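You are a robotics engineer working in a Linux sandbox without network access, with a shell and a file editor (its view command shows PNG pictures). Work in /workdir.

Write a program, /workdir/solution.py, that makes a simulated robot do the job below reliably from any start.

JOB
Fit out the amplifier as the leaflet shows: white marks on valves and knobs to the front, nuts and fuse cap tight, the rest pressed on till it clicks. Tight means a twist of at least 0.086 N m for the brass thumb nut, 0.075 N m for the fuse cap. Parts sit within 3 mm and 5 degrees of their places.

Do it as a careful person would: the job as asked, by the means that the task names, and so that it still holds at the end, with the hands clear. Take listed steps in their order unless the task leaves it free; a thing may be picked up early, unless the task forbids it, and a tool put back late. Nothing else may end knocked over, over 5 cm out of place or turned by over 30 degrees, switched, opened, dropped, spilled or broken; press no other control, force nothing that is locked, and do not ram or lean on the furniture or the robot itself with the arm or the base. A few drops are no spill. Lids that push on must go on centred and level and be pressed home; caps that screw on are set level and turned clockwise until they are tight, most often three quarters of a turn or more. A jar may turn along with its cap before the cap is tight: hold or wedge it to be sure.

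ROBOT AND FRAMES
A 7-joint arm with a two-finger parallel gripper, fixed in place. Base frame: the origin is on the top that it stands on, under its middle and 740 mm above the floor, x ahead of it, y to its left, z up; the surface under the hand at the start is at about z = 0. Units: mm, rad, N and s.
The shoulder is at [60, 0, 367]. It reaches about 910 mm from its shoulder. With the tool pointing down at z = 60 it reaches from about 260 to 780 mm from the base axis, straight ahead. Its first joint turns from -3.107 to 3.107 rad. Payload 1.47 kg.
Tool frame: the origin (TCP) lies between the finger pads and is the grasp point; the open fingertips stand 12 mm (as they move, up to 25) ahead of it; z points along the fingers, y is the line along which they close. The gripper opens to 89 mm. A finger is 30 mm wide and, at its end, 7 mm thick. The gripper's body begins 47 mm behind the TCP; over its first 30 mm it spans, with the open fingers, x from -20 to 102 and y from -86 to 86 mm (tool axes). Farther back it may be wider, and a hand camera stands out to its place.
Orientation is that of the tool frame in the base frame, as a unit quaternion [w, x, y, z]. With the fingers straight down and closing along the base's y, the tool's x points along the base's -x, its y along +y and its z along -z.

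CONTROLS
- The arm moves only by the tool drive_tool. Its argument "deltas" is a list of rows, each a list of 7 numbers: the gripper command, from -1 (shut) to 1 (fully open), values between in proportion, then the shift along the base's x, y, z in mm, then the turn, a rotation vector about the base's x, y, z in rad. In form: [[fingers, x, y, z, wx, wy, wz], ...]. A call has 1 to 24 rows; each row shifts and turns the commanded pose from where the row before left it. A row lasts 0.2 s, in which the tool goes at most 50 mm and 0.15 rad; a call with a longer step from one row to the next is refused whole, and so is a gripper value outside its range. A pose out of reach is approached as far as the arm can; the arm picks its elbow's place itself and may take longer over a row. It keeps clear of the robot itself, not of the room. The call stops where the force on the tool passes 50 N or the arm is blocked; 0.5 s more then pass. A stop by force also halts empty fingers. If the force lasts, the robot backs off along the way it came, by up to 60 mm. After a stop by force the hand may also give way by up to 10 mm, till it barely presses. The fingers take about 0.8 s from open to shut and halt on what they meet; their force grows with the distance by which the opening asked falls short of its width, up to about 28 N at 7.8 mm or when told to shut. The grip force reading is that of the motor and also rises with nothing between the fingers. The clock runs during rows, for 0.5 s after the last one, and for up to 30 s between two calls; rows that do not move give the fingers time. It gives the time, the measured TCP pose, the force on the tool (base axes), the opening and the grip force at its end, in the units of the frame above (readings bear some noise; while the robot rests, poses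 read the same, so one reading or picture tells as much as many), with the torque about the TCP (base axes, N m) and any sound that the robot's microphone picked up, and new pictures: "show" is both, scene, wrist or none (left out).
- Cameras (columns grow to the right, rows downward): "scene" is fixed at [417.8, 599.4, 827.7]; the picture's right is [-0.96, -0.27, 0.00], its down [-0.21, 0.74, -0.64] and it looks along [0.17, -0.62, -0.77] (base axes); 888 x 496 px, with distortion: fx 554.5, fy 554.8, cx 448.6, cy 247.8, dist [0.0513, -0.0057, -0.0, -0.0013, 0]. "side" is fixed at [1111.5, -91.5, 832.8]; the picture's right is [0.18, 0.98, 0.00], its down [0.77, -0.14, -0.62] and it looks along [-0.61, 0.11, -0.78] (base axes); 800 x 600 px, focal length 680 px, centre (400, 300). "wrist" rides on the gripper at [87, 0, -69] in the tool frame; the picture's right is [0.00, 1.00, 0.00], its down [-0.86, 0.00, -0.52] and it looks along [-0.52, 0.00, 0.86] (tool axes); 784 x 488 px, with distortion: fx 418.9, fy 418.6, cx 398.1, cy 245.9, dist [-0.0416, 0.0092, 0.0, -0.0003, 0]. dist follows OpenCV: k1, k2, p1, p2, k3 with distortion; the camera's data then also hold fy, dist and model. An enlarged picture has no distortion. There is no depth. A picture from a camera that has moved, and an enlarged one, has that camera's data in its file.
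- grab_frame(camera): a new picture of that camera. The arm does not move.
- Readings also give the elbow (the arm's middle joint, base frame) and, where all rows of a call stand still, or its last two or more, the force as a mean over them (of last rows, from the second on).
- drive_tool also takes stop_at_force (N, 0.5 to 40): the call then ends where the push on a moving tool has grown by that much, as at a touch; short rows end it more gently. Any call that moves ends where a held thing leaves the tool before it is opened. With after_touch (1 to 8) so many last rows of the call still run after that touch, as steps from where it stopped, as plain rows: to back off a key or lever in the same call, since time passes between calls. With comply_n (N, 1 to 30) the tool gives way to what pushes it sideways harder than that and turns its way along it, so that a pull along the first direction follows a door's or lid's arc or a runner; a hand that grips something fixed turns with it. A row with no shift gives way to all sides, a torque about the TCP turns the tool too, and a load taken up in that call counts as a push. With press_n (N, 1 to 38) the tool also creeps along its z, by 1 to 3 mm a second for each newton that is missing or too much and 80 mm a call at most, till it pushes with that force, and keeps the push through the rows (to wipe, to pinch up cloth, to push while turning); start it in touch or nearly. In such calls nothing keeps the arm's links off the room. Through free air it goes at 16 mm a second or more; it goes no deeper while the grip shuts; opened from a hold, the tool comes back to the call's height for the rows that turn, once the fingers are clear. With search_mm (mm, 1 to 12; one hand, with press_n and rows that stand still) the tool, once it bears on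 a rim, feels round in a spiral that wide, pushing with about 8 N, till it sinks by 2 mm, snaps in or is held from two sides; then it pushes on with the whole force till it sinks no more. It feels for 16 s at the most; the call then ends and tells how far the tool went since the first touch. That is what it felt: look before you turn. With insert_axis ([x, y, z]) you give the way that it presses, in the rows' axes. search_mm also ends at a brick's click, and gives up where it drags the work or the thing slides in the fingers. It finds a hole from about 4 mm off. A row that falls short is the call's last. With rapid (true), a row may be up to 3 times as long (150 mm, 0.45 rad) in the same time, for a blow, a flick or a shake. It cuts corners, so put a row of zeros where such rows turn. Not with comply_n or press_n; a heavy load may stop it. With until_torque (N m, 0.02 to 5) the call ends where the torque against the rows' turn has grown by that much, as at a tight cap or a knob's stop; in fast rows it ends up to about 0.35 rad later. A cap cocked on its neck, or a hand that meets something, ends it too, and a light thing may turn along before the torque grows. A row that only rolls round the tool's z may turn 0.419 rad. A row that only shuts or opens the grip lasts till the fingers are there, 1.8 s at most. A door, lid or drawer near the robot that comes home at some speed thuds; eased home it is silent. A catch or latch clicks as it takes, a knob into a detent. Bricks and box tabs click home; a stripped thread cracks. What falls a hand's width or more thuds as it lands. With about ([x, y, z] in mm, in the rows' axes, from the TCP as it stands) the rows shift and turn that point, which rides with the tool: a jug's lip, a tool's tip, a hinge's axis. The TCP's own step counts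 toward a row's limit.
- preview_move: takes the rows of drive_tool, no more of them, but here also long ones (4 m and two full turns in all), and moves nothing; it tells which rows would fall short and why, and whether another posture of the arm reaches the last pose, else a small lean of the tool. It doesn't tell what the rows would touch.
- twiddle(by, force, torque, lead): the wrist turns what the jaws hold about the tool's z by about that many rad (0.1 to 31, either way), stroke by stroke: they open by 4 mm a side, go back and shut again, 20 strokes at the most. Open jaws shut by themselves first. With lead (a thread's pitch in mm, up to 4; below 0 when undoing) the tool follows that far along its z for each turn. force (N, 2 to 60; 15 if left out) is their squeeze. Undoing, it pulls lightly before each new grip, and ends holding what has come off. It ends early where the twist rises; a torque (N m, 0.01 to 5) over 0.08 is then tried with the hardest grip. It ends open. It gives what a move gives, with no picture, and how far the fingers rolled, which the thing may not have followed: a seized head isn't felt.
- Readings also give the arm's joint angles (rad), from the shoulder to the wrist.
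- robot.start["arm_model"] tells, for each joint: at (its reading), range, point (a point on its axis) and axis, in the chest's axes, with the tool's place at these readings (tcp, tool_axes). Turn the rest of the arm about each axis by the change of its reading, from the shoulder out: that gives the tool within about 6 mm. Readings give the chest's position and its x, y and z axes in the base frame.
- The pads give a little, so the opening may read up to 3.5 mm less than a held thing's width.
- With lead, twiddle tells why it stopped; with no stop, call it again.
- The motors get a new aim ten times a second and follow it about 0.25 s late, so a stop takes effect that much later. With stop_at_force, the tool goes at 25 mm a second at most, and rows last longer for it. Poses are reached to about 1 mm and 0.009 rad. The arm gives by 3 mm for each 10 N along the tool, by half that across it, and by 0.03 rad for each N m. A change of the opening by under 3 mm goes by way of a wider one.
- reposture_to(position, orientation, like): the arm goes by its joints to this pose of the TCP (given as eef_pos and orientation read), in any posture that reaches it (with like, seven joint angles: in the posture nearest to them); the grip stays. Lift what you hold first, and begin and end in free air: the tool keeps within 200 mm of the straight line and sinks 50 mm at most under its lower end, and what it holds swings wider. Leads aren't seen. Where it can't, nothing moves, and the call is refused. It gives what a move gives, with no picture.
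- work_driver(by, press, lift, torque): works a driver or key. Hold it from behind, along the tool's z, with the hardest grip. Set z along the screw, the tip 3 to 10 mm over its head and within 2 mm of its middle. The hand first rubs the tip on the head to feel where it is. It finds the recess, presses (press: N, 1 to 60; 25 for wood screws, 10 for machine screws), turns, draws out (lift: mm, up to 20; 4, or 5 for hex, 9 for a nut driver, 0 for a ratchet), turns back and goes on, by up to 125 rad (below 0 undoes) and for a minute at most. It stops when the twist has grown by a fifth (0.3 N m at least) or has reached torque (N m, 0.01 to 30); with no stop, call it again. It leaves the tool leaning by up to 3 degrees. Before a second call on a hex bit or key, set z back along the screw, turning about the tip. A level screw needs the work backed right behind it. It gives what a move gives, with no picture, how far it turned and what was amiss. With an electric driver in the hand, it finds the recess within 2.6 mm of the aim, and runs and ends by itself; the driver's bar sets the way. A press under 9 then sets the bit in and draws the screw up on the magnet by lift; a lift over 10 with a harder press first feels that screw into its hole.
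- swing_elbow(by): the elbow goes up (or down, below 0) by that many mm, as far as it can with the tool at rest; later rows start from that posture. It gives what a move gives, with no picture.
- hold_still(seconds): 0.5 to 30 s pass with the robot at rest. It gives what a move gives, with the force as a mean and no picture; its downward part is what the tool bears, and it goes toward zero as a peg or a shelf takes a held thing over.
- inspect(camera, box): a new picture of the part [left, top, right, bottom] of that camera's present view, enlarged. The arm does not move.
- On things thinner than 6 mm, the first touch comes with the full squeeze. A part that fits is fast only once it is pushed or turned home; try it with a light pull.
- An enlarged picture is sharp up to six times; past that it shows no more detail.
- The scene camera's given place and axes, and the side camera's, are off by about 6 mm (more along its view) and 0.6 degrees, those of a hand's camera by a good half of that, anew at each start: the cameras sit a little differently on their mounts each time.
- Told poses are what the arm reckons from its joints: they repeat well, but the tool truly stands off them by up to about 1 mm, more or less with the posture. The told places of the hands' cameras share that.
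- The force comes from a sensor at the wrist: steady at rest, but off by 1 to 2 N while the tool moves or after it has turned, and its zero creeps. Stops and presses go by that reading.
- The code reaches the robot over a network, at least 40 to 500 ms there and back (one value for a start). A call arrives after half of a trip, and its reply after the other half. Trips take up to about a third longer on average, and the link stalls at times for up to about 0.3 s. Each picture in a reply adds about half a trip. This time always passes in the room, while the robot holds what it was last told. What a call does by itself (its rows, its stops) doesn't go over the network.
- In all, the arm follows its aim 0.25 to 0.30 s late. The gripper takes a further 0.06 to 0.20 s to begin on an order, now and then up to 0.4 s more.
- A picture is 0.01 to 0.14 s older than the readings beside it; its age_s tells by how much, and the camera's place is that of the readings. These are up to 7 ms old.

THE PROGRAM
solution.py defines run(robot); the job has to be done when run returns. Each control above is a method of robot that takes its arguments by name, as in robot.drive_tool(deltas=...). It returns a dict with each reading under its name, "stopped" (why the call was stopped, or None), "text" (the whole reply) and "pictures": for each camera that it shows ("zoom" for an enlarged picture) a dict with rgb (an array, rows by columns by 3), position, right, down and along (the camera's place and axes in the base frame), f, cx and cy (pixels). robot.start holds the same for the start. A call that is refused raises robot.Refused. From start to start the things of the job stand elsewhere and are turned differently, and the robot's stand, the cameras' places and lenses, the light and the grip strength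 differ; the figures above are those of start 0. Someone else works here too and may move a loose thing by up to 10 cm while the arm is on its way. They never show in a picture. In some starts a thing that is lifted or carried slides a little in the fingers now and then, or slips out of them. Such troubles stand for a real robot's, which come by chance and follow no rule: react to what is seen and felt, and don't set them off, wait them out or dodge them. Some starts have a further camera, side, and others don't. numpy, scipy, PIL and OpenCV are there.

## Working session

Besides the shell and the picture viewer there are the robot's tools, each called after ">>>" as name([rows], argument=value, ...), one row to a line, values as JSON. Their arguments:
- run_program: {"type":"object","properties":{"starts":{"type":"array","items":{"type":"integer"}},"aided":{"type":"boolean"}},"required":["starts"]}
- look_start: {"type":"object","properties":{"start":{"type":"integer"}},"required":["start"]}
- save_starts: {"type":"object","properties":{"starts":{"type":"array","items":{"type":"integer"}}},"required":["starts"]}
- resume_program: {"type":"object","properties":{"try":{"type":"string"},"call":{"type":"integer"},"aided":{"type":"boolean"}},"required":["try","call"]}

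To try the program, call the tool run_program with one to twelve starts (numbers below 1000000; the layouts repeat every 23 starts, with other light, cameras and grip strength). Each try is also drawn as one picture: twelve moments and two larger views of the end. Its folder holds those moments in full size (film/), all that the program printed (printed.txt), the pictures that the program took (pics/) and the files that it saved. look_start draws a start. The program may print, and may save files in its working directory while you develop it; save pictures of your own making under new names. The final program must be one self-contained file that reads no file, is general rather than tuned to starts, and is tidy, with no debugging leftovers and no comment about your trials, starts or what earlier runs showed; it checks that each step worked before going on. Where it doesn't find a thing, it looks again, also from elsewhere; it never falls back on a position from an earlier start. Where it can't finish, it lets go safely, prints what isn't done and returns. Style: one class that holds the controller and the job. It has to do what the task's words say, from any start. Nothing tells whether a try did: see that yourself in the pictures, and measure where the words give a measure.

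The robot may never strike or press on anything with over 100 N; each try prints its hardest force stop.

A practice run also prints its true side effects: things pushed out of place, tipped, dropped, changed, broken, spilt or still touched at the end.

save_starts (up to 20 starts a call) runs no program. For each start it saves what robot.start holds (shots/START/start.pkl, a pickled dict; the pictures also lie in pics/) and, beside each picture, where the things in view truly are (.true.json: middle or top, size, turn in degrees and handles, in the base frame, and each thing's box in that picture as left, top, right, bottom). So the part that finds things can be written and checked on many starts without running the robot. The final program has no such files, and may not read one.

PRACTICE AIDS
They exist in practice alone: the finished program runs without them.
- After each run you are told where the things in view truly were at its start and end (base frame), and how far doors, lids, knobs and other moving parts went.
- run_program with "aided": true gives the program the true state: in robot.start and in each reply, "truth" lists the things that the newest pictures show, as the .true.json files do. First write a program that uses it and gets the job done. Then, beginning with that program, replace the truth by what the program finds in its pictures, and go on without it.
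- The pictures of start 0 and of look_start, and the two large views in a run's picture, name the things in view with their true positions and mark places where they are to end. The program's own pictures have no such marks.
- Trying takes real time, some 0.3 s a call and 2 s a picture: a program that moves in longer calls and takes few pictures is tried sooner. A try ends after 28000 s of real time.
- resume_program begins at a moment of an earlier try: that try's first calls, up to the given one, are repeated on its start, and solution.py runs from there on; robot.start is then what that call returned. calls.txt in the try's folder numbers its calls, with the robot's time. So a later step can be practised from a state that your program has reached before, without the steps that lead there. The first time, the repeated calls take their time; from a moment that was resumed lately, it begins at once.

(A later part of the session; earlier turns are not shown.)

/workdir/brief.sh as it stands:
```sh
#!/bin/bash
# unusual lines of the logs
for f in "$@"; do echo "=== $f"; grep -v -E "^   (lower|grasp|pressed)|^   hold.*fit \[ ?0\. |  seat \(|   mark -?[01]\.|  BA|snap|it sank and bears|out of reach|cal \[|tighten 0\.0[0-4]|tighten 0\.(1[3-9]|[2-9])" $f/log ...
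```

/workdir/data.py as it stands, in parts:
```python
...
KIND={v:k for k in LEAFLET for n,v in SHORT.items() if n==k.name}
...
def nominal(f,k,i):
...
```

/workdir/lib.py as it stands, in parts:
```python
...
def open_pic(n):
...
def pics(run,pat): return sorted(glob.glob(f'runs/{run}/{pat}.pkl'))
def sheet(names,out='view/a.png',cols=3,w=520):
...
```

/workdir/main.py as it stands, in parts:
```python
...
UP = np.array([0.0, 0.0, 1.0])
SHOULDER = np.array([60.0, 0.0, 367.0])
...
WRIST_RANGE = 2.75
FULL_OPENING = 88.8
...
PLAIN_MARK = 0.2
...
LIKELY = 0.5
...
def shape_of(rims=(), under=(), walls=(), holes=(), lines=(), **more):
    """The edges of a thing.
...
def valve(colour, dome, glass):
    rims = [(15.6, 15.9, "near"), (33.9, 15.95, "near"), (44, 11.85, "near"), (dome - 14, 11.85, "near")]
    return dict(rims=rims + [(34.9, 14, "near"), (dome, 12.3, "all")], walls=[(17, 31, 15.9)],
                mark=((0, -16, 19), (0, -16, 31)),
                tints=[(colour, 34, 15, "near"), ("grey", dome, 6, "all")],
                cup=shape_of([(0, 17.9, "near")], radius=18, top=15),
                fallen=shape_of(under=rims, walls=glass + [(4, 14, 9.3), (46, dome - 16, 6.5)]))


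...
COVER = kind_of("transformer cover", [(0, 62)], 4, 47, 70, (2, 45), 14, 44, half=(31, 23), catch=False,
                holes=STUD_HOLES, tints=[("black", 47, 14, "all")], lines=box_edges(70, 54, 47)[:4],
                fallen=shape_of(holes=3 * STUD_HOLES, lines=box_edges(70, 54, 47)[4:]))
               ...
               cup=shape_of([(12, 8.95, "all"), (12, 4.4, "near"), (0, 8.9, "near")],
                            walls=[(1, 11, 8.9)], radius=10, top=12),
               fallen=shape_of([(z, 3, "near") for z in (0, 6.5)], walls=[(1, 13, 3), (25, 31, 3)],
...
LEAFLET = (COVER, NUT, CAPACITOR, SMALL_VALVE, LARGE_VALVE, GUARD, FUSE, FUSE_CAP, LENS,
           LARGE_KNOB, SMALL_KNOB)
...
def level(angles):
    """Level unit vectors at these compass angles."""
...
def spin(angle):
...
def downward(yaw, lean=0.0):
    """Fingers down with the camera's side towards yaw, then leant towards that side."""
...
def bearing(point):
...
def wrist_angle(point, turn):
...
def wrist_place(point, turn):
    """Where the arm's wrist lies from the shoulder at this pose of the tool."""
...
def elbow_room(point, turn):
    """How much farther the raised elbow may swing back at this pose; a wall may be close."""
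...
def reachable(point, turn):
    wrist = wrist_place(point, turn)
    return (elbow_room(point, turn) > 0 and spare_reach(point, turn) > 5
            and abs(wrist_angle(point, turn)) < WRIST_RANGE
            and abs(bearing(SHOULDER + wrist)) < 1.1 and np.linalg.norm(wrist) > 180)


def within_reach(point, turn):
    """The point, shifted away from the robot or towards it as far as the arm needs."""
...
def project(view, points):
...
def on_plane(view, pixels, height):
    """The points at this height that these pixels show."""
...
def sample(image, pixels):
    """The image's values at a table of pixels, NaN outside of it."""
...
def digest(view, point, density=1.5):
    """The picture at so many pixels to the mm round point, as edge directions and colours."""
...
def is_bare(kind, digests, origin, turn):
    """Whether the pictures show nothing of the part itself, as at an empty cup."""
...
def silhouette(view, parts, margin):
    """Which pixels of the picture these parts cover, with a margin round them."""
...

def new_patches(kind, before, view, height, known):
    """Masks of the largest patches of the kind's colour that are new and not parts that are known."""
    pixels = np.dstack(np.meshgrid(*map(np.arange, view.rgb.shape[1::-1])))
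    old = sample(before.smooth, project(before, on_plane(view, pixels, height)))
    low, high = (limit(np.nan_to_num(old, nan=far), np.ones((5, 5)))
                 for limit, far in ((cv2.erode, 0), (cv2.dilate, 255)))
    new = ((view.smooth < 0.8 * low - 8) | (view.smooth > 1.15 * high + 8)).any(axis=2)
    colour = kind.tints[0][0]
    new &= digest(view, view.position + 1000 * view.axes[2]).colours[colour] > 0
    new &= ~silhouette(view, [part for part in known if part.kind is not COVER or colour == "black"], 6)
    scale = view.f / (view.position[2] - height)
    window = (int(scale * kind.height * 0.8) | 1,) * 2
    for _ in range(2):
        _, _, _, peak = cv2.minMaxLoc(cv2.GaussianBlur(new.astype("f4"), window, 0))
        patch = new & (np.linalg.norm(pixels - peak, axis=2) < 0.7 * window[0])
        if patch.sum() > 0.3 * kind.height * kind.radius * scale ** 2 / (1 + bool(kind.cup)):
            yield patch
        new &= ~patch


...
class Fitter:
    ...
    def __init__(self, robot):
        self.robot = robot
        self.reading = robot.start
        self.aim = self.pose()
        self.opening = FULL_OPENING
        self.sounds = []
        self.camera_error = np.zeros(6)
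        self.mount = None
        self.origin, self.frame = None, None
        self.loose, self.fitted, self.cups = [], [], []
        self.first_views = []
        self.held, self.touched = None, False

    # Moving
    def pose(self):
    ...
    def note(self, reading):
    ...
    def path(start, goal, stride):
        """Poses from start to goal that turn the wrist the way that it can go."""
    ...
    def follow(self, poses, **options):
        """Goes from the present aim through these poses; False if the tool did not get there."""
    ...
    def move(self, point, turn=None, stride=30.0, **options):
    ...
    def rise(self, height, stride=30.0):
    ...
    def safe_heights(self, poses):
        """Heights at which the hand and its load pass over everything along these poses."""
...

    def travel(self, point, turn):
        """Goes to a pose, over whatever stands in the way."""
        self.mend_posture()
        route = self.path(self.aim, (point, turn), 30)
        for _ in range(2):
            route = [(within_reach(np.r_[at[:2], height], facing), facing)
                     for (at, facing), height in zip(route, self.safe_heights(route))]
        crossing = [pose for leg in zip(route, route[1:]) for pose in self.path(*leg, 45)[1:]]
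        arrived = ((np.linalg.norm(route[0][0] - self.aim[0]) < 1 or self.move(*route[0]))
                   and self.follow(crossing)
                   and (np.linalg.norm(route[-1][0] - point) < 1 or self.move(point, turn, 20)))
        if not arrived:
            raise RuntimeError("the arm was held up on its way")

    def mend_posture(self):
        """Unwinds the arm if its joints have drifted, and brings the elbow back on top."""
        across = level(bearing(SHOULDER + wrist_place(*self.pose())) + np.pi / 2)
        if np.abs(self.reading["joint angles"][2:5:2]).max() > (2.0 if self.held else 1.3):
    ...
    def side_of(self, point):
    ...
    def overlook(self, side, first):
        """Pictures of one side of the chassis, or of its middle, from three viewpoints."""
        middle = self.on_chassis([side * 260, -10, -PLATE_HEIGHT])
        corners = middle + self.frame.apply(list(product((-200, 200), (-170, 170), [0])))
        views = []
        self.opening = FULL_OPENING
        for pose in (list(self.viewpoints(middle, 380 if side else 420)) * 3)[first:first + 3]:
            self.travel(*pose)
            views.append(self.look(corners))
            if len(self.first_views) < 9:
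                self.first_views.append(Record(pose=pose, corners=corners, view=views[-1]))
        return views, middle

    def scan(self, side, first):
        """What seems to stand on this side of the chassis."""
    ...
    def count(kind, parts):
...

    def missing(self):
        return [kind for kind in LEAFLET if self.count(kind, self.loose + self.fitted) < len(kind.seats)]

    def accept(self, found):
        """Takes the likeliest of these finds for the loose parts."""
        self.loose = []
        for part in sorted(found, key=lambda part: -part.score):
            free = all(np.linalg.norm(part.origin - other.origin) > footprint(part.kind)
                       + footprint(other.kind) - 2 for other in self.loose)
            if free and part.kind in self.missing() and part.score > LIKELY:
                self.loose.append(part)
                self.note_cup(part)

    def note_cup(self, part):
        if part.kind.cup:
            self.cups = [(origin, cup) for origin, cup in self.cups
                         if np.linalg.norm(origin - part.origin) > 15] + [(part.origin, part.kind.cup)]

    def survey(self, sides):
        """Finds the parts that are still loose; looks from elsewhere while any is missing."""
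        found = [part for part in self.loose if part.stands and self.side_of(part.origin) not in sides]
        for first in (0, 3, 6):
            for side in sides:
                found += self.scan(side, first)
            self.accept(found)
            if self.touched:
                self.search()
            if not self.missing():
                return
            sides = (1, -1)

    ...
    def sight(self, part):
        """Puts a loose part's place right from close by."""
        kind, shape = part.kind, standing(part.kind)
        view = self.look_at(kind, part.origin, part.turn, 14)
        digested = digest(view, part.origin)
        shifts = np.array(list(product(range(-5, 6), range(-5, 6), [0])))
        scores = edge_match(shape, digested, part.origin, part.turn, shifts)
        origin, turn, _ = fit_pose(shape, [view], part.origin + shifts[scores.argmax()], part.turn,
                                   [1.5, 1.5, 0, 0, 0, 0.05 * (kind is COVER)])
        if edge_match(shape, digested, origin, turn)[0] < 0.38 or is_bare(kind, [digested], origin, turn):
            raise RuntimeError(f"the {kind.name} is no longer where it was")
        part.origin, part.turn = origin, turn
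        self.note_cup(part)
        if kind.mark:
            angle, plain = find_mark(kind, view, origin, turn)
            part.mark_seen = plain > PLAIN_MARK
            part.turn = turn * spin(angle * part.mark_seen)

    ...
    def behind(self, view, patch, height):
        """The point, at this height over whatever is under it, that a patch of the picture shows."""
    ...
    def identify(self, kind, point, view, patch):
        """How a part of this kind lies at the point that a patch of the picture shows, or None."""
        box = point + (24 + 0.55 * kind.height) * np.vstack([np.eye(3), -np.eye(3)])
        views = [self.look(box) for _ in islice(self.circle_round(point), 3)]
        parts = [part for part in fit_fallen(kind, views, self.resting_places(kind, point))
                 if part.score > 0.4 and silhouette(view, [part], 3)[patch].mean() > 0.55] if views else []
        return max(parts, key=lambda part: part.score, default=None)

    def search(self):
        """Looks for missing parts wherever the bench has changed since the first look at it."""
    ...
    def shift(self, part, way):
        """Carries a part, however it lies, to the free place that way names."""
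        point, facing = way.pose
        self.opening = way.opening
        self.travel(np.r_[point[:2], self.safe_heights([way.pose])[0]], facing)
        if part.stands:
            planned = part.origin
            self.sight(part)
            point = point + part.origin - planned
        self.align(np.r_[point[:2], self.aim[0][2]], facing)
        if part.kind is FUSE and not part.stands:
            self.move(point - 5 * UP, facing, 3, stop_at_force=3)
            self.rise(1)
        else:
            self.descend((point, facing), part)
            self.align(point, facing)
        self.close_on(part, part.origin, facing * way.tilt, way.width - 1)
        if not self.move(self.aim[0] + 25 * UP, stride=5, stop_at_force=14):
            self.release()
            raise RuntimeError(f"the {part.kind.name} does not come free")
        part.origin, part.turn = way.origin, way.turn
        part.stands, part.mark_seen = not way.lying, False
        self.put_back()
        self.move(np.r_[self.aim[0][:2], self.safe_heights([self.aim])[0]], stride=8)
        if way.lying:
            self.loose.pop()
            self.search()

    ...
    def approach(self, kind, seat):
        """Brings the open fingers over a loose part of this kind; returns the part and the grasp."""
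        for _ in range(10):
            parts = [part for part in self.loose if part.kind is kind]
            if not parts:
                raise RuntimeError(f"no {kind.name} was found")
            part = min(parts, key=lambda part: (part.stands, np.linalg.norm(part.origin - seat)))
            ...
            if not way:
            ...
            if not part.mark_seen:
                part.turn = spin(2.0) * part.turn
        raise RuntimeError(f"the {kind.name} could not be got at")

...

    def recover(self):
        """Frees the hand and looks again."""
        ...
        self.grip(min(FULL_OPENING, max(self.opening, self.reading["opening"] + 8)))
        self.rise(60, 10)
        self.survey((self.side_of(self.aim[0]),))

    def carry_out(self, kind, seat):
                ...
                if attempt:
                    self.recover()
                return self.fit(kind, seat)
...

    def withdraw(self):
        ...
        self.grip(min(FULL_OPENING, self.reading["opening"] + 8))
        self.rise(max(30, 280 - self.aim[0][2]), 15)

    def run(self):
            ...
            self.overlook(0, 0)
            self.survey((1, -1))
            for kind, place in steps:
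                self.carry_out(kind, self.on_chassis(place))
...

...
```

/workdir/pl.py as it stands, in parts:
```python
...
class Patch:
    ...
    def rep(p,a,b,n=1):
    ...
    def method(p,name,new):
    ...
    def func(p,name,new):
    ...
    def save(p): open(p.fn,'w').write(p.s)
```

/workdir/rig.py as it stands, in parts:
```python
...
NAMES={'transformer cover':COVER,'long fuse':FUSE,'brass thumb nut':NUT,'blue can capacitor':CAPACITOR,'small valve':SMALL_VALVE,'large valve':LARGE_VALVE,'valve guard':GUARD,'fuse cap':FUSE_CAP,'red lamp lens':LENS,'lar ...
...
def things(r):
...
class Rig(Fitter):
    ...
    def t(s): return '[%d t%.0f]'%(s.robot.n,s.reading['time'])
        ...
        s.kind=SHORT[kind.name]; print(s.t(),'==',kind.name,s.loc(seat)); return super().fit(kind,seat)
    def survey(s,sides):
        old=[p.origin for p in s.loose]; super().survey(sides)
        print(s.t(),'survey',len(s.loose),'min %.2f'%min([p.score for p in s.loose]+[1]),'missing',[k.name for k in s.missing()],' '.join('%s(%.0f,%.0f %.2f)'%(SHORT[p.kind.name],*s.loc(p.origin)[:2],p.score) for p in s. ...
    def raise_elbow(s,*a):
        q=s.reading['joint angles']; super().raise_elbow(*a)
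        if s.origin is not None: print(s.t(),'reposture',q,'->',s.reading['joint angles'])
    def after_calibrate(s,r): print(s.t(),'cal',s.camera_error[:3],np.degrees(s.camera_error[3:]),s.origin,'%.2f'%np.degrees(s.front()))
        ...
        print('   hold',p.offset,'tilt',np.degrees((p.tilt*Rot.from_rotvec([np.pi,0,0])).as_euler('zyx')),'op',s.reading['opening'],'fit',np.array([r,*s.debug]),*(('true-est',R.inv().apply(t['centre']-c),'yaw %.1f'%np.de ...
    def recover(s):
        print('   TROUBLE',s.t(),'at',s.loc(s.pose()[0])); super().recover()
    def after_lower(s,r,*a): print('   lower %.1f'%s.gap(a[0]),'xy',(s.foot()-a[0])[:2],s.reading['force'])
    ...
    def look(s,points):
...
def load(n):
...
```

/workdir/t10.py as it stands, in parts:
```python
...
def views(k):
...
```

```bash
cd /workdir; sed -i 's/| awk/| grep -v "^   !!" | sed -e "s#array##g" -e "s#  *# #g" | awk/' brief.sh; W=170 ./brief.sh runs/028_start2 runs/028_start3 runs/028_start26
```

```text
=== runs/028_start2
{'nut': 0.48, 'lk': 0.41, 'le': 0.26, 'fc': 0.45, 'sk': 0.66, 'sv': 0.24}
[17 t29] reposture [-2.491, 0.447, 2.267, 2.546, 0.131, 0.614, -1.103] -> [-0.117, -0.127, 0.026, 2.182, 0.003, 1.087, -0.007]
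[42 t79] survey 16 min 0.59 missing [] 
[66 t126] == brass thumb nut [-22. 62. 47.]
 DROP brass thumb nut at [-135.3 73.06 34.54]
Trouble: the brass thumb nut slipped out of the fingers.
 TROUBLE [80 t147] at [-135.4 73.07 102.7 ]
[88 t160] survey 15 min 0.59 missing [] nut(-163,75 0.82)
[365 t613] == small valve [-31. 0. 0.]
 DROP small valve at [-110.2 -0.5 37.92]
Trouble: the small valve slipped out of the fingers.
 TROUBLE [385 t644] at [-110.39 -1.79 141.4 ]
[404 t683] identify sv [-151.59 31.3 -36. ] 834 (([-151.3 , 47.77, -33.43]), 'axis', ([ 0.05, 1. , -0.04]), '0.52') ('true', ([-151.3 , 47.25, -34.7 ]), 94)
[404 t683] survey 11 min 0.52 missing [] sv(-153,7 0.52)
[404 t683] == small valve [-31. 0. 0.]
Trouble: there is no room to take the small valve.
 TROUBLE [404 t683] at [-150.32 64.22 123.8 ]
[422 t749] identify sv [-151.45 31.04 -36. ] 856 (([-151.26, 47.28, -34.76]), 'axis', ([ 0.05, 1. , -0.07]), '0.53') ('true', ([-151.3 , 47.25, -34.7 ]), 94)
[422 t749] survey 11 min 0.53 missing [] 
[422 t749] == small valve [-31. 0. 0.]
Trouble: there is no room to take the small valve.
 TROUBLE [422 t749] at [-149.04 62.53 121.2 ]
[440 t810] identify sv [-151.41 31.29 -36. ] 850 (([-151.3 , 47.19, -34.45]), 'axis', ([ 0.05, 1. , -0.06]), '0.52') ('true', ([-151.3 , 47.25, -34.7 ]), 94)
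[440 t810] survey 11 min 0.52 missing [] 
[440 t810] == small valve [-31. 0. 0.]
Trouble: there is no room to take the small valve.
 TROUBLE [440 t810] at [-150.6 64.22 120.5 ]
[458 t873] identify sv [-151.58 31.18 -36. ] 824 (([-150.98, 47.7 , -33.62]), 'axis', ([ 0.05, 1. , -0.04]), '0.52') ('true', ([-151.3 , 47.25, -34.7 ]), 94)
[458 t873] survey 11 min 0.52 missing [] 
[458 t873] == small valve [-31. 0. 0.]
Trouble: there is no room to take the small valve.
 TROUBLE [458 t873] at [-150.67 64.29 121.1 ]
[477 t939] identify sv [-151.62 31.12 -36. ] 830 (([-151.45, 47.62, -33.78]), 'axis', ([ 0.04, 1. , -0.05]), '0.53') ('true', ([-151.3 , 47.25, -34.7 ]), 94)
[477 t939] survey 11 min 0.53 missing [] 
[477 t939] == small valve [-31. 0. 0.]
Trouble: there is no room to take the small valve.
 TROUBLE [477 t939] at [-150.11 64.29 121. ]
[495 t1006] identify sv [-151.61 31.16 -36. ] 832 (([-150.92, 47.74, -33.62]), 'axis', ([ 0.05, 1. , -0.04]), '0.52') ('true', ([-151.3 , 47.25, -34.7 ]), 94)
[495 t1006] survey 11 min 0.52 missing [] 
[495 t1006] == small valve [-31. 0. 0.]
Trouble: there is no room to take the small valve.
Stopped: the small valve could not be fitted.
Not done: small valve, small valve, large valve, large valve, valve guard, valve guard, fuse, fuse cap, lamp lens, large knob, small knob
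real 1377 wall 58 fitted 5
=== runs/028_start3
{'sk': 0.88, 'nut': 0.53, 'fc': 0.74, 'le': 0.92, 'gu': 0.75, 'cov': 0.57}
[40 t59] survey 16 min 0.59 missing [] 
[40 t59] == transformer cover [-0. 62. 0.]
 DROP transformer cover at [-49.84 66.08 79.5 ]
Trouble: the transformer cover slipped out of the fingers.
 TROUBLE [54 t86] at [-50.23 66.58 152.04]
[71 t118] identify cov [-78.05 76.11 36. ] 2766 (([-79.46, 84.52, 27.66]), 'axis', ([-0.02, 0.4 , 0.92]), '0.57') ('true', ([-80.16, 88.37, 27.64]), 14)
[71 t118] survey 16 min 0.57 missing [] cov(-79,75 0.57)
[71 t118] == transformer cover [-0. 62. 0.]
[71 t118] shift cov [-79.46 84.52 27.66] yaw 54 lean 22 -> -1 to [-208.97 82. -48.46] lying False drop 0 cost 62 off [ 1.47 1.57 54.42]
 hold [-1.94 0.28 51.59] tilt [88.6 -6.46 -2.2 ] op 70.8 fit [1. 0.42 0.67 4.04 0. 0.95] true-est [-3.42 2.05 0.87] yaw -179.6
 # 112 t 210.4 the tool went since the first touch: [1.2, 0.1, -31.9]
[119 t222] == brass thumb nut [-22. 62. 47.]
 DROP brass thumb nut at [-115.03 70.25 41.76]
Trouble: the brass thumb nut slipped out of the fingers.
 TROUBLE [135 t242] at [-116.85 69.69 110.34]
[143 t254] survey 15 min 0.59 missing [] nut(-144,72 0.81)
[143 t254] == brass thumb nut [-22. 62. 47.]
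[143 t254] shift nut [-144.05 71.96 -43. ] yaw -39 lean 0 -> -0 to [-210. 82. -50.] lying False drop 0 cost 79 off [-8. 0. 28.]
[544 t822] == valve guard [-90. -0. 0.]
 # 553 t 837.1 heard: thud
 DROP valve guard at [-125.91 -1.39 127.66]
Trouble: the valve guard slipped out of the fingers.
 TROUBLE [555 t840] at [-126.31 -0.64 244.74]
[563 t850] survey 7 min 0.59 missing [] gu(-168,25 0.59)
[563 t850] == valve guard [-90. -0. 0.]
Trouble: the valve guard is no longer where it was.
 TROUBLE [566 t858] at [-166.65 25.14 63.24]
[574 t869] survey 7 min 0.60 missing [] 
[574 t869] == valve guard [-90. -0. 0.]
Trouble: the valve guard is no longer where it was.
 TROUBLE [577 t877] at [-166.08 24.72 63.04]
[585 t888] survey 7 min 0.55 missing [] 
[585 t888] == valve guard [-90. -0. 0.]
Trouble: the valve guard is no longer where it was.
 TROUBLE [588 t896] at [-166.3 25.35 62.64]
[596 t906] survey 7 min 0.58 missing [] 
[596 t906] == valve guard [-90. -0. 0.]
Trouble: the valve guard is no longer where it was.
 TROUBLE [599 t915] at [-168.21 25.42 63.74]
[607 t926] survey 7 min 0.57 missing [] 
[607 t926] == valve guard [-90. -0. 0.]
Trouble: the valve guard is no longer where it was.
 TROUBLE [610 t934] at [-168.63 25.13 63.84]
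[618 t944] survey 7 min 0.60 missing [] 
[618 t944] == valve guard [-90. -0. 0.]
Trouble: the valve guard is no longer where it was.
Stopped: the valve guard could not be fitted.
Not done: valve guard, valve guard, fuse, fuse cap, lamp lens, large knob, small knob
real 1311 wall 21 fitted 9
=== runs/028_start26
{'gu': 0.34, 'nut': 0.19, 'sk': 0.45, 'cov': 0.23, 'fc': 0.57, 'cap': 0.25}
[40 t68] survey 16 min 0.54 missing [] 
[40 t68] == transformer cover [-0. 62. 0.]
 DROP transformer cover at [-125.49 75.67 33.54]
Trouble: the transformer cover slipped out of the fingers.
 TROUBLE [57 t101] at [-124.64 75.48 107.09]
[80 t146] identify nut [119.48 59.95 8. ] 91 None ('true', ([-285.01, 88.12, -42.21]), 0)
[87 t167] identify nut [119.8 45.86 8. ] 82 None ('true', ([-285.01, 88.12, -42.21]), 0)
[124 t248] identify nut [119.35 57.65 8. ] 93 None ('true', ([-285.01, 88.12, -42.21]), 0)
[131 t268] identify nut [119.91 24.41 8. ] 87 (([128.62, 28.51, -22.05]), 'axis', ([0.96, 0.1 , 0.24]), '0.40') ('true', ([-285.01, 88.12, -42.21]), 0)
[131 t268] survey 16 min 0.40 missing [] cov(-250,69 0.66) nut(122,28 0.40)
[131 t268] == transformer cover [-0. 62. 0.]
Trouble: the transformer cover is no longer where it was.
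 TROUBLE [136 t280] at [-250.16 62.16 -17.71]
[159 t326] identify nut [119.53 64.14 8. ] 84 None ('true', ([-285.01, 88.12, -42.21]), 2)
[166 t346] identify nut [-32.13 11.15 24. ] 85 None ('true', ([-285.01, 88.12, -42.21]), 2)
[203 t427] identify nut [119.37 58.97 8. ] 85 None ('true', ([-285.01, 88.12, -42.21]), 2)
[210 t448] identify nut [119.89 31.13 8. ] 80 None ('true', ([-285.01, 88.12, -42.21]), 2)
[247 t526] identify nut [119.82 63.75 8. ] 85 None ('true', ([-285.01, 88.12, -42.21]), 2)
[254 t546] identify nut [119.69 51.21 8. ] 65 None ('true', ([-285.01, 88.12, -42.21]), 2)
[264 t566] survey 15 min 0.54 missing ['brass thumb nut'] cov(-250,69 0.67)
[264 t566] == transformer cover [-0. 62. 0.]
Trouble: the transformer cover is no longer where it was.
 TROUBLE [267 t573] at [-249.59 68.52 29.69]
[287 t615] identify nut [-55.75 -48.57 8. ] 55 None ('true', ([-285.01, 88.12, -42.21]), 2)
[294 t634] identify nut [-127.29 -30.89 4. ] 51 None ('true', ([-285.01, 88.12, -42.21]), 2)
[305 t661] identify nut [119.45 56.09 8. ] 91 None ('true', ([-285.01, 88.12, -42.21]), 2)
[312 t681] identify nut [-31.42 10.68 24. ] 95 None ('true', ([-285.01, 88.12, -42.21]), 2)
[322 t706] identify nut [123.48 -57.32 8. ] 76 (([129.42, -45.47, -19.73]), 'axis', ([-0.99, 0.01, -0.15]), '0.44') ('true', ([-285.01, 88.12, -42.21]), 2)
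[322 t706] survey 16 min 0.44 missing [] nut(136,-46 0.44)
[322 t706] == transformer cover [-0. 62. 0.]
Trouble: the transformer cover is no longer where it was.
 TROUBLE [325 t715] at [-250.37 69.44 28.39]
[348 t761] identify nut [119.78 58.26 8. ] 87 None ('true', ([-285.01, 88.12, -42.21]), 2)
[355 t781] identify nut [120.08 45.4 8. ] 68 None ('true', ([-285.01, 88.12, -42.21]), 2)
[392 t862] identify nut [119.4 60.57 8. ] 85 None ('true', ([-285.01, 88.12, -42.21]), 2)
[399 t883] identify nut [119.74 31.6 8. ] 84 None ('true', ([-285.01, 88.12, -42.21]), 2)
[409 t907] identify nut [124.11 -48.5 8. ] 53 (([117.16, -55.79, 21.96]), 'axis', ([ 0.97, -0.02, 0.25]), '0.46') ('true', ([-285.01, 88.12, -42.21]), 2)
[409 t907] survey 16 min 0.46 missing [] nut(110,-56 0.46)
[409 t907] == transformer cover [-0. 62. 0.]
Trouble: the transformer cover is no longer where it was.
 TROUBLE [411 t915] at [-250.58 69.37 29.29]
[435 t962] identify nut [119.42 63.08 8. ] 88 None ('true', ([-285.01, 88.12, -42.21]), 2)
[442 t982] identify nut [119.45 50.1 8. ] 72 None ('true', ([-285.01, 88.12, -42.21]), 2)
[475 t1057] identify nut [-127.77 -29.95 6. ] 59 None ('true', ([-285.01, 88.12, -42.21]), 2)
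[487 t1085] identify nut [119.74 56.23 8. ] 80 None ('true', ([-285.01, 88.12, -42.21]), 2)
[494 t1106] identify nut [119.78 69.04 8. ] 62 None ('true', ([-285.01, 88.12, -42.21]), 2)
[504 t1131] identify nut [123.49 -58.43 8. ] 60 None ('true', ([-285.01, 88.12, -42.21]), 2)
[539 t1208] identify nut [119.44 62.92 8. ] 89 None ('true', ([-285.01, 88.12, -42.21]), 2)
[546 t1228] identify nut [119.58 50. 8. ] 70 None ('true', ([-285.01, 88.12, -42.21]), 2)
[550 t1242] identify nut [239.22 158.59 -54. ] 127 (([238.45, 136.64, -33.02]), 'axis', ([-0.01, -1. , 0.09]), '0.55') ('true', ([-285.01, 88.12, -42.21]), 2)
[550 t1242] survey 16 min 0.54 missing [] nut(239,144 0.55)
[550 t1242] == transformer cover [-0. 62. 0.]
Trouble: the transformer cover is no longer where it was.
 TROUBLE [552 t1248] at [-250.23 68.45 29.09]
[575 t1293] identify nut [27.65 11.33 24. ] 88 None ('true', ([-285.01, 88.12, -42.21]), 2)
[582 t1313] identify nut [86.3 11.33 24. ] 81 None ('true', ([-285.01, 88.12, -42.21]), 2)
[619 t1395] identify nut [119.65 57.81 8. ] 84 None ('true', ([-285.01, 88.12, -42.21]), 2)
[626 t1415] identify nut [119.76 71.38 8. ] 75 None ('true', ([-285.01, 88.12, -42.21]), 2)
[663 t1500] identify nut [119.49 60.73 8. ] 87 None ('true', ([-285.01, 88.12, -42.21]), 2)
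[670 t1521] identify nut [119.81 47.51 8. ] 73 None ('true', ([-285.01, 88.12, -42.21]), 2)
[672 t1530] identify nut [221.65 158.19 -54. ] 178 None ('true', ([-285.01, 88.12, -42.21]), 2)
[672 t1530] identify nut [237.21 163.04 -54. ] 160 None ('true', ([-285.01, 88.12, -42.21]), 2)
[680 t1540] survey 15 min 0.54 missing ['brass thumb nut'] 
[680 t1540] == transformer cover [-0. 62. 0.]
Trouble: the transformer cover is no longer where it was.
Stopped: the transformer cover could not be fitted.
Not done: transformer cover, brass thumb nut, brass thumb nut, capacitor, capacitor, small valve, small valve, large valve, large valve, valve guard, valve guard, fuse, f
real 1821 wall 62 fitted 0
```

```bash
cd /workdir && W=160 ./brief.sh runs/028_start23 | grep -v -E "^Trouble: the .* slipped|None \('true'" | head -90
```

```text
=== runs/028_start23
{'le': 0.15, 'lk': 0.62, 'fu': 0.94, 'cov': 0.24, 'fc': 0.52, 'lv': 0.42}
[41 t75] survey 16 min 0.60 missing [] 
[41 t75] == transformer cover [ 0. 62. 0.]
 DROP transformer cover at [-126.3 74.89 33.73]
 TROUBLE [58 t109] at [-125.28 75.31 105.12]
[66 t121] survey 16 min 0.60 missing [] cov(-175,79 0.62)
[338 t574] == capacitor [-90. 62. 0.]
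 hold [ 4.52 -0.21 62.27] tilt [-79.82 1.69 0.2 ] op 29.6 fit [ 1. 0.37 0.66 3.15 -0.14 -21.77] true-est [ 0.49 -0.44 -1.13] yaw -1.9
Trouble: the capacitor slid in the fingers.
 TROUBLE [347 t588] at [200.17 88.64 15.72]
[479 t801] == large valve [-90. -0. 0.]
 DROP large valve at [-163.51 -2.3 23.35]
 TROUBLE [495 t827] at [-162.98 -1.86 134.02]
[513 t861] identify lv [-162.76 38.85 -34. ] 1996 (([-172.01, 26.62, -24.92]), 'axis', ([ 0.6 , 0.74, -0.3 ]), '0.55') ('true', ([-171.89, 26.47, -23.68]), 107)
[513 t861] survey 9 min 0.55 missing [] lv(-203,-12 0.55)
[513 t861] == large valve [-90. -0. 0.]
[513 t861] shift lv [-172.01 26.62 -24.92] yaw 6 lean 0 -> -17 to [-293.58 132.19 -33. ] lying True drop 0 cost 436 off [47.59 -0. 2.42]
[535 t943] identify lv [-286.26 94.8 -34. ] 1633 (([-282.39, 81.16, -33.76]), 'axis', ([ 0.28, -0.96, -0.03]), '0.55') ('true', ([-282.34, 81.35, -33.68]), 92)
[535 t943] shift lv [-282.39 81.16 -33.76] yaw 61 lean 22 -> 69 to [-261.91 -3.03 -50. ] lying False drop 0 cost 60 off [-48.34 -0. 35.18]
[560 t1026] reposture [1.011, 1.454, -1.473, 1.817, 0.405, 0.552, 1.204] -> [-0.269, -0.131, -0.019, 2.185, 0.0, 1.087, -0.003]
Trouble: the large valve could not be got at.
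 TROUBLE [576 t1056] at [-262.26 -3.8 92.22]
[584 t1068] survey 9 min 0.67 missing [] 
[584 t1068] == large valve [-90. -0. 0.]
Trouble: the large valve could not be got at.
 TROUBLE [604 t1110] at [-262.18 -4.72 92.62]
[612 t1122] survey 9 min 0.66 missing [] 
[715 t1297] == fuse [-96. -54. 0.]
 DROP fuse at [-95.72 -53.5 97.35]
 TROUBLE [729 t1319] at [-95.25 -54.72 183.42]
Trouble: the arm was held up on its way.
 TROUBLE [806 t1520] at [303.82 124.89 30.72]
[926 t1829] survey 5 min 0.60 missing [] fu(-191,-107 0.60)
[926 t1829] == fuse [-96. -54. 0.]
Trouble: the fuse is no longer where it was.
 TROUBLE [929 t1835] at [-190.23 -106.93 21.52]
[1064 t2187] survey 5 min 0.60 missing [] 
[1064 t2187] == fuse [-96. -54. 0.]
Trouble: the fuse is no longer where it was.
 TROUBLE [1067 t2194] at [-190.51 -107.5 20.52]
Trouble: the arm was held up on its way.
 TROUBLE [1136 t2372] at [303.74 125.95 30.52]
Trouble: the arm was held up on its way.
 TROUBLE [1212 t2576] at [305.02 122.42 39.72]
Trouble: the arm was held up on its way.
Stopped: the fuse could not be fitted.
Not done: fuse, fuse cap, lamp lens, large knob, small knob
real 3429 wall 120 fitted 11
```

```bash
cd /workdir && python3 - <<'E'
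import re
for l in open('runs/028_start23/trace.txt'):
    m=re.search(r'el \[(.*?)\]',l); e=eval(m.group(1)); w=-(e[0]+e[1])*.7071
    if w>70 or l.split()[0] in('804','805','806'): print('%.0f'%w,re.sub(r' F .*? el',' el',l)[:330].strip())
E
grep "identify" runs/028_start23/log.txt | sed -e "s#array##g" -e "s#  *# #g" | cut -c1-60 | sed -n 3,22p
python3 - <<'E'
from lib import *
N=[n for n in pics('028_start23','*lv_sight') if 560<=pickle.load(open(n,'rb'))['call']<=640]; print(len(N)); sheet(N[:12]+N[-4:],cols=4,w=330)
E
```

```text
32 804 search/travel t 1514.6 n 19 g 1.00 [-65.17 155.   109.22  -0.2   -0.13   2.4 ] {} p [461.7, 81.0, 329.5] el [-21.0, -24.0, 651.9] drive_tool q [0.255, -0.466, -0.054, 2.623, -0.047, 0.583, 0.03] []
-77 806 search/identify/travel t 1519.5 n 15 g 1.00 [-275.43   31.27 -247.38    0.     -0.     -2.16] {} p [197.7, 111.8, 91.4] el [62.0, 46.9, 661.0] drive_tool q [-0.216, -0.11, 1.098, 2.958, -0.098, 0.604, 2.833] ["out of reach, approached as far as the arm can: row 15 (row 15: the arm would meet the robot's body; short by 14.0 m
120 857 search/travel t 1656.7 n 13 g 1.00 [ 148.52 -279.14  214.64   -0.21   -0.18    1.24] {} p [457.6, -98.0, 329.8] el [-44.0, -125.2, 617.0] drive_tool q [0.637, -0.684, -0.826, 2.576, -0.773, 0.775, 0.567] []
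106 1246 search/travel t 2663.9 n 15 g 1.00 [  -0.08 -118.73  108.57   -0.23   -0.12    1.74] {} p [458.1, -97.6, 329.1] el [-40.9, -108.9, 625.1] drive_tool q [0.574, -0.637, -0.773, 2.58, -0.7, 0.738, 0.511] []
105 1260  t 2700.0 n 13 g 1.00 [  0.    0.  193.2   0.    0.   -0. ] {} p [196.3, 102.4, 280.5] el [-121.0, -28.0, 602.0] drive_tool q [0.288, -0.815, 0.49, 2.759, 0.127, 1.478, 2.515] []
[746 t1351] identify fu [-110.41 -23.55 2. ] 254 None ('true
[754 t1374] identify fu [-260.3 -13.95 -34. ] 326 None ('tru
[764 t1400] identify fu [-195.16 -10.62 -32. ] 391 None ('tr
[771 t1419] identify fu [-195.34 8.9 -32. ] 326 None ('true'
[780 t1442] identify fu [ 5.92 -17.49 2. ] 493 None ('true',
[787 t1462] identify fu [-56.12 -20.45 2. ] 392 None ('true'
[796 t1485] identify fu [ 0.62 52.67 48. ] 600 None ('true',
[803 t1506] identify fu [-55.39 -8.85 2. ] 518 None ('true',
[824 t1556] identify fu [ 60.28 -19.37 2. ] 581 None ('true'
[831 t1576] identify fu [110.62 -27.15 2. ] 454 None ('true'
[840 t1602] identify fu [-55.76 -15.5 2. ] 548 None ('true',
[849 t1628] identify fu [ 68.31 -25.91 2. ] 724 None ('true'
[856 t1649] identify fu [272.36 -2.25 -32. ] 578 None ('true
[866 t1675] identify fu [-60.6 11.6 2. ] 414 None ('true', (
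[875 t1703] identify fu [-264.73 -9.8 -34. ] 524 None ('true
[886 t1730] identify fu [ -5.32 -11.45 2. ] 518 None ('true'
[896 t1754] identify fu [-199.89 -7.46 -32. ] 376 None ('tru
[905 t1778] identify fu [-271.69 3.22 -34. ] 387 None ('true
[914 t1802] identify fu [ 7.66 -16.87 2. ] 364 None ('true',
[946 t1868] identify fu [-111.15 -22.81 2. ] 221 None ('true
21
```

View /workdir/view/a.png

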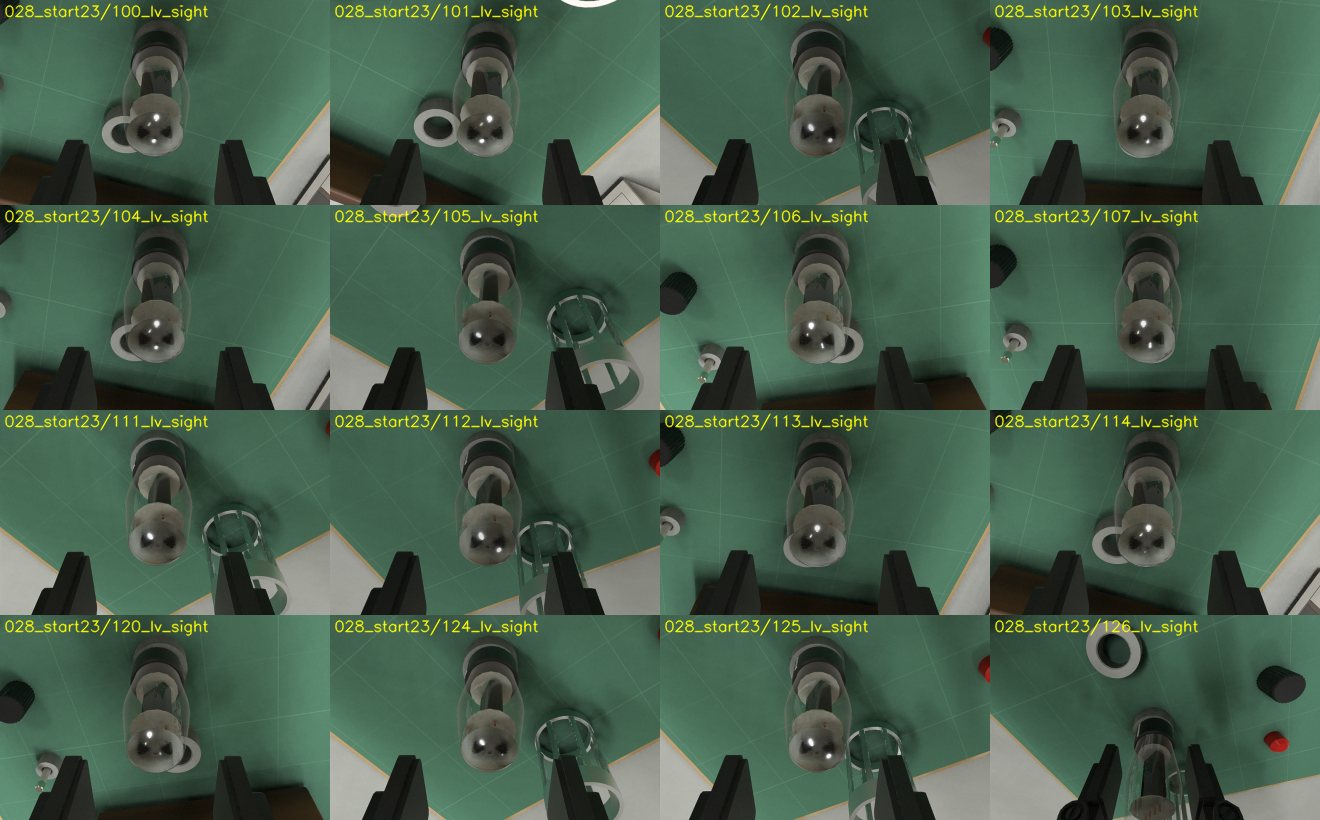

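```bash
cd /workdir && python3 - <<'E'
from pl import *
p=Patch()
# posture
p.method('mend_posture','''
    def unwind(self):
        """Takes up the arm's plain posture again if its joints have drifted far from it."""
        if np.abs(self.reading["joint angles"][2:5:2]).max() > (2.0 if self.held else 1.4):
            self.clear_off(300)
            yaw = bearing(self.aim[0])
            self.reposture(SHOULDER + 450 * level(yaw) - 40 * UP, downward(yaw))

    def lift_elbow(self, play):
        """Brings the elbow back on top if it has drifted this far to one side."""
        across = level(bearing(SHOULDER + wrist_place(*self.pose())) + np.pi / 2)
        if abs((self.reading["elbow"] - SHOULDER) @ across) > play:
            self.note(self.robot.swing_elbow(by=200))
            self.aim = self.pose()

    def clear_off(self, height):
        """Rises over everything near by, and then to this height."""
        self.move(np.r_[self.aim[0][:2], self.safe_heights([self.aim])[0]], stride=10)
        if height > self.aim[0][2]:
            self.move(within_reach(np.r_[self.aim[0][:2], height], self.aim[1]))
''')
p.method('travel','''
    def travel(self, point, turn):
        """Goes to a pose, over whatever stands in the way, with an eye on the elbow."""
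        self.unwind()
        route = self.path(self.aim, (point, turn), 30)
        for _ in range(2):
            route = [(within_reach(np.r_[at[:2], height], facing), facing)
                     for (at, facing), height in zip(route, self.safe_heights(route))]
        crossing = [pose for leg in zip(route, route[1:]) for pose in self.path(*leg, 45)[1:]]
        rows, play = (6, 50) if min(elbow_room(*pose) for pose in route) < 70 else (24, 80)
        arrived = np.linalg.norm(route[0][0] - self.aim[0]) < 1 or self.move(*route[0])
        for first in range(0, len(crossing), rows):
            self.lift_elbow(play)
            arrived = arrived and self.follow(crossing[first:first + rows])
        if not (arrived and (np.linalg.norm(route[-1][0] - point) < 1 or self.move(point, turn, 20))):
            raise RuntimeError("the arm was held up on its way")
''')
p.s=p.s.replace("raise_elbow","reposture")
p.rep("        self.move(np.r_[self.aim[0][:2], self.safe_heights([self.aim])[0]], stride=8)\n","        self.clear_off(0)\n")
p.rep("""        self.rise(max(30, 280 - self.aim[0][2]), 15)""","""        if self.frame is not None:
            self.clear_off(280)""")
p.rep("        self.rise(60, 10)\n        self.survey((self.side_of(self.aim[0]),))","        self.clear_off(0)\n        self.survey((self.side_of(self.aim[0]),), [kind])")
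p.rep("def recover(self):","def recover(self, kind):")
p.rep("self.recover()","self.recover(kind)")
p.rep("self.survey((1, -1))\n            for","self.survey((1, -1), LEAFLET)\n            for")
p.rep("""            and abs(wrist_angle(point, turn)) < WRIST_RANGE
""","""            and abs(wrist_angle(point, turn)) < WRIST_RANGE and np.linalg.norm(point[:2]) > 240
""")
# marks
p.rep("""            part.mark_seen = plain > PLAIN_MARK
            part.turn = turn * spin(angle * part.mark_seen)""","""            part.mark_seen |= plain > PLAIN_MARK
            part.turn = turn * spin(angle * (plain > PLAIN_MARK))""")
p.rep("spin(2.0) * part.turn","spin(1.4) * part.turn")
p.rep("        for _ in range(10):\n            parts = [","        for _ in range(12):\n            parts = [")
# survey
p.rep("""    def missing(self):
        return [kind for kind in LEAFLET if self.count(kind, self.loose + self.fitted) < len(kind.seats)]
""","""    def lacks(self, kind):
        return self.count(kind, self.loose + self.fitted) < len(kind.seats)
""")
p.rep("if free and part.kind in self.missing() and","if free and self.lacks(part.kind) and")
p.method('survey','''
    def survey(self, sides, wanted):
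        """Finds the loose parts; looks from elsewhere while any of the wanted kinds is missing."""
        found = [part for part in self.loose if self.side_of(part.origin) not in sides]
        for first in (0, 3, 6):
            for side in sides:
                found += self.scan(side, first)
            self.accept(part for part in found if first or np.linalg.norm(part.origin - self.missed) > 6)
            if self.touched:
                self.search(wanted[0])
            if not any(map(self.lacks, wanted)):
                return
            sides = (1, -1)
''')
p.rep("self.first_views = []\n","self.first_views = []\n        self.missed = np.zeros(3)\n")
p.rep("""is_bare(kind, [digested], origin, turn):
""","""is_bare(kind, [digested], origin, turn):
            self.missed = part.origin
""")
p.rep("part.score > LIKELY:\n","(part.score > LIKELY or not part.stands):\n")
p.rep("        if part.kind.cup:\n            self.cups =","        if part.kind.cup and part.stands:\n            self.cups =")
p.method('search','''
    def search(self, kind):
        """Looks for a missing part wherever the bench has changed since the first look at it."""
        tried, here = [], self.aim[0]
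        for first in sorted(self.first_views, key=lambda each: np.linalg.norm(each.middle - here)):
            if not self.lacks(kind) or len(tried) > 7:
                return
            self.opening = FULL_OPENING
            self.travel(*first.pose)
            view = self.look(first.corners)
            known = [part for part in self.loose + self.fitted
                     if part.kind is not COVER or kind.tints[0][0] == "black"]
            known += [Record(kind=cup, origin=origin, turn=self.frame) for origin, cup in self.cups]
            for patch in new_patches(kind, first.view, view, self.origin[2] - 30, silhouette(view, known, 6)):
                point = self.behind(view, patch, kind.radius + min(kind.half))
                if self.lacks(kind) and all(np.linalg.norm(point - spot) > 12 for spot in tried):
                    tried.append(point)
                    self.loose += filter(None, [self.identify(kind, point, view, patch)])
''')
p.rep("Record(pose=pose, corners=corners, view=views[-1])","Record(pose=pose, middle=middle, corners=corners, view=views[-1])")
p.rep("self.search()","self.search(part.kind)")
p.rep("part.score > 0.4 and","part.score > 0.43 and")
p.func('new_patches','''
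def new_patches(kind, before, view, height, known):
    """Masks of the largest patches of the kind's colour that are new and outside the known mask."""
    pixels = np.dstack(np.meshgrid(*map(np.arange, view.rgb.shape[1::-1])))
    old = sample(before.smooth, project(before, on_plane(view, pixels, height)))
    low, high = (limit(np.nan_to_num(old, nan=far), np.ones((5, 5)))
                 for limit, far in ((cv2.erode, 0), (cv2.dilate, 255)))
    new = ((view.smooth < 0.8 * low - 8) | (view.smooth > 1.15 * high + 8)).any(axis=2) & ~known
    new &= digest(view, view.position + 1000 * view.axes[2]).colours[kind.tints[0][0]] > 0
    scale = view.f / (view.position[2] - height)
    window = (int(scale * kind.height * 0.8) | 1,) * 2
    area = 2 * kind.height * (kind.radius + min(kind.half))
    for _ in range(3):
        _, _, _, peak = cv2.minMaxLoc(cv2.GaussianBlur(new.astype("f4"), window, 0))
        patch = new & (np.linalg.norm(pixels - peak, axis=2) < 0.7 * window[0])
        if min(250, area * (0.15 if kind.cup else 0.4)) < patch.sum() / scale ** 2 < 1.3 * area:
            yield patch
        new &= ~patch
''')
p.rep("cup=shape_of([(0, 17.9, \"near\")], radius=18, top=15),","cup=shape_of([(0, 17.9, \"near\")], radius=18, height=15, half=(0, 0)),")
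p.rep("radius=10, top=12),","radius=10, height=12, half=(0, 0)),")
p.s=p.s.replace("cup.top","cup.height")
p.save()
s=open('rig.py').read()
s=s.replace("raise_elbow","reposture").replace("def survey(s,sides):","def survey(s,sides,wanted):").replace("super().survey(sides)","super().survey(sides,wanted)").replace("[k.name for k in s.missing()]","[k.name for k in LEAFLET if s.lacks(k)]").replace("def recover(s):","def recover(s,kind):").replace("super().recover()","super().recover(kind)")
s=s.replace("print(s.t(),'reposture',q,'->',s.reading['joint angles'])","print(s.t(),'reposture',q[2],q[4])")
open('rig.py','w').write(s)
E
python3 -c "import rig"; cat > t43.py <<'E'
from lib import *
import sys
# change detection on recorded searches
ims=[]
for run,k in [('028_start26','cov'),('028_start26','nut'),('028_start23','fu'),('028_start3','gu')]:
    kind=KIND[k]
    first=[open_pic(n) for n in sorted(pics(run,'*_x_x')+pics(run,'*_x_scan'))[:9]]
    L=pics(run,'*_%s_search'%('cov' if k=='nut' else k))[:9] or pics(run,'*_%s_scan'%k)[:3]
    for n in L:
        c,f,v=open_pic(n); b=min(first,key=lambda e:np.linalg.norm(np.array(e[0]['p'])-c['p']))[2]
        known=[Record(kind=NAMES[t['name']],origin=np.array(t['centre'])-UP*NAMES[t['name']].height/2,turn=spin(np.radians(t['yaw']))) for t in things(c) if t['name'] in NAMES and (NAMES[t['name']] is not kind)]
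        known+=[Record(kind=KIND[q].cup,origin=nominal(f,q,i).origin,turn=f.frame) for q,i in [('sv',0),('sv',1),('lv',0),('lv',1),('fu',0)]]
        print(run,k,n[-18:-4],[(f.frame.inv().apply(f.behind(v,p,kind.radius+min(kind.half))-f.origin).round().tolist(),int(p.sum())) for p in new_patches(kind,b,v,f.origin[2]-30,silhouette(v,known,6))])
E
python3 t43.py
```

```text
028_start26 cov 025_cov_search [([-269.0, 53.0, -24.0], 1321), ([-226.0, 72.0, -24.0], 958), ([-254.0, 92.0, -24.0], 734)]
028_start26 cov 026_cov_search [([-263.0, 57.0, -24.0], 2402), ([-230.0, 78.0, -24.0], 1684), ([-226.0, 48.0, -24.0], 633)]
028_start26 cov 027_cov_search [([-252.0, 95.0, -24.0], 1406), ([-236.0, 53.0, -24.0], 780), ([-280.0, 56.0, -24.0], 365)]
028_start26 cov 028_cov_search [([-6.0, 59.0, 70.0], 1924), ([-241.0, 76.0, -24.0], 1365), ([-28.0, 51.0, 70.0], 364)]
028_start26 cov 035_cov_search [([-245.0, 95.0, -24.0], 473), ([-263.0, 55.0, -24.0], 432), ([-237.0, 64.0, -24.0], 585)]
028_start26 cov 036_cov_search [([-283.0, 60.0, -24.0], 1221), ([-251.0, 94.0, -24.0], 1155), ([-232.0, 61.0, -24.0], 938)]
028_start26 cov 037_cov_search []
028_start26 cov 038_cov_search []
028_start26 cov 039_cov_search []
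028_start26 nut 025_cov_search []
028_start26 nut 026_cov_search []
028_start26 nut 027_cov_search []
028_start26 nut 028_cov_search []
028_start26 nut 035_cov_search []
028_start26 nut 036_cov_search []
028_start26 nut 037_cov_search []
028_start26 nut 038_cov_search []
028_start26 nut 039_cov_search []
028_start23 fu /158_fu_search [([-111.0, -23.0, 2.0], 261), ([-402.0, -18.0, -60.0], 69), ([-45.0, 77.0, 2.0], 49)]
028_start23 fu /165_fu_search [([-95.0, -72.0, 2.0], 104)]
028_start23 fu /172_fu_search [([-411.0, 10.0, -60.0], 269)]
028_start23 fu /179_fu_search [([8.0, -7.0, 2.0], 171), ([-108.0, -67.0, 2.0], 86)]
028_start23 fu /186_fu_search [([326.0, 145.0, -60.0], 188)]
028_start23 fu /190_fu_search [([124.0, -12.0, 2.0], 215)]
028_start23 fu /197_fu_search []
028_start23 fu /201_fu_search [([110.0, -28.0, 2.0], 422), ([107.0, 23.0, 2.0], 193)]
028_start23 fu /208_fu_search []
028_start3 gu t3/120_gu_scan [([-158.0, 29.0, -28.0], 1415), ([-51.0, 40.0, 22.0], 499)]
028_start3 gu t3/121_gu_scan [([-147.0, 12.0, -28.0], 1241)]
028_start3 gu t3/122_gu_scan [([-397.0, 2.0, -40.0], 679), ([-167.0, 43.0, -28.0], 1128)]
```

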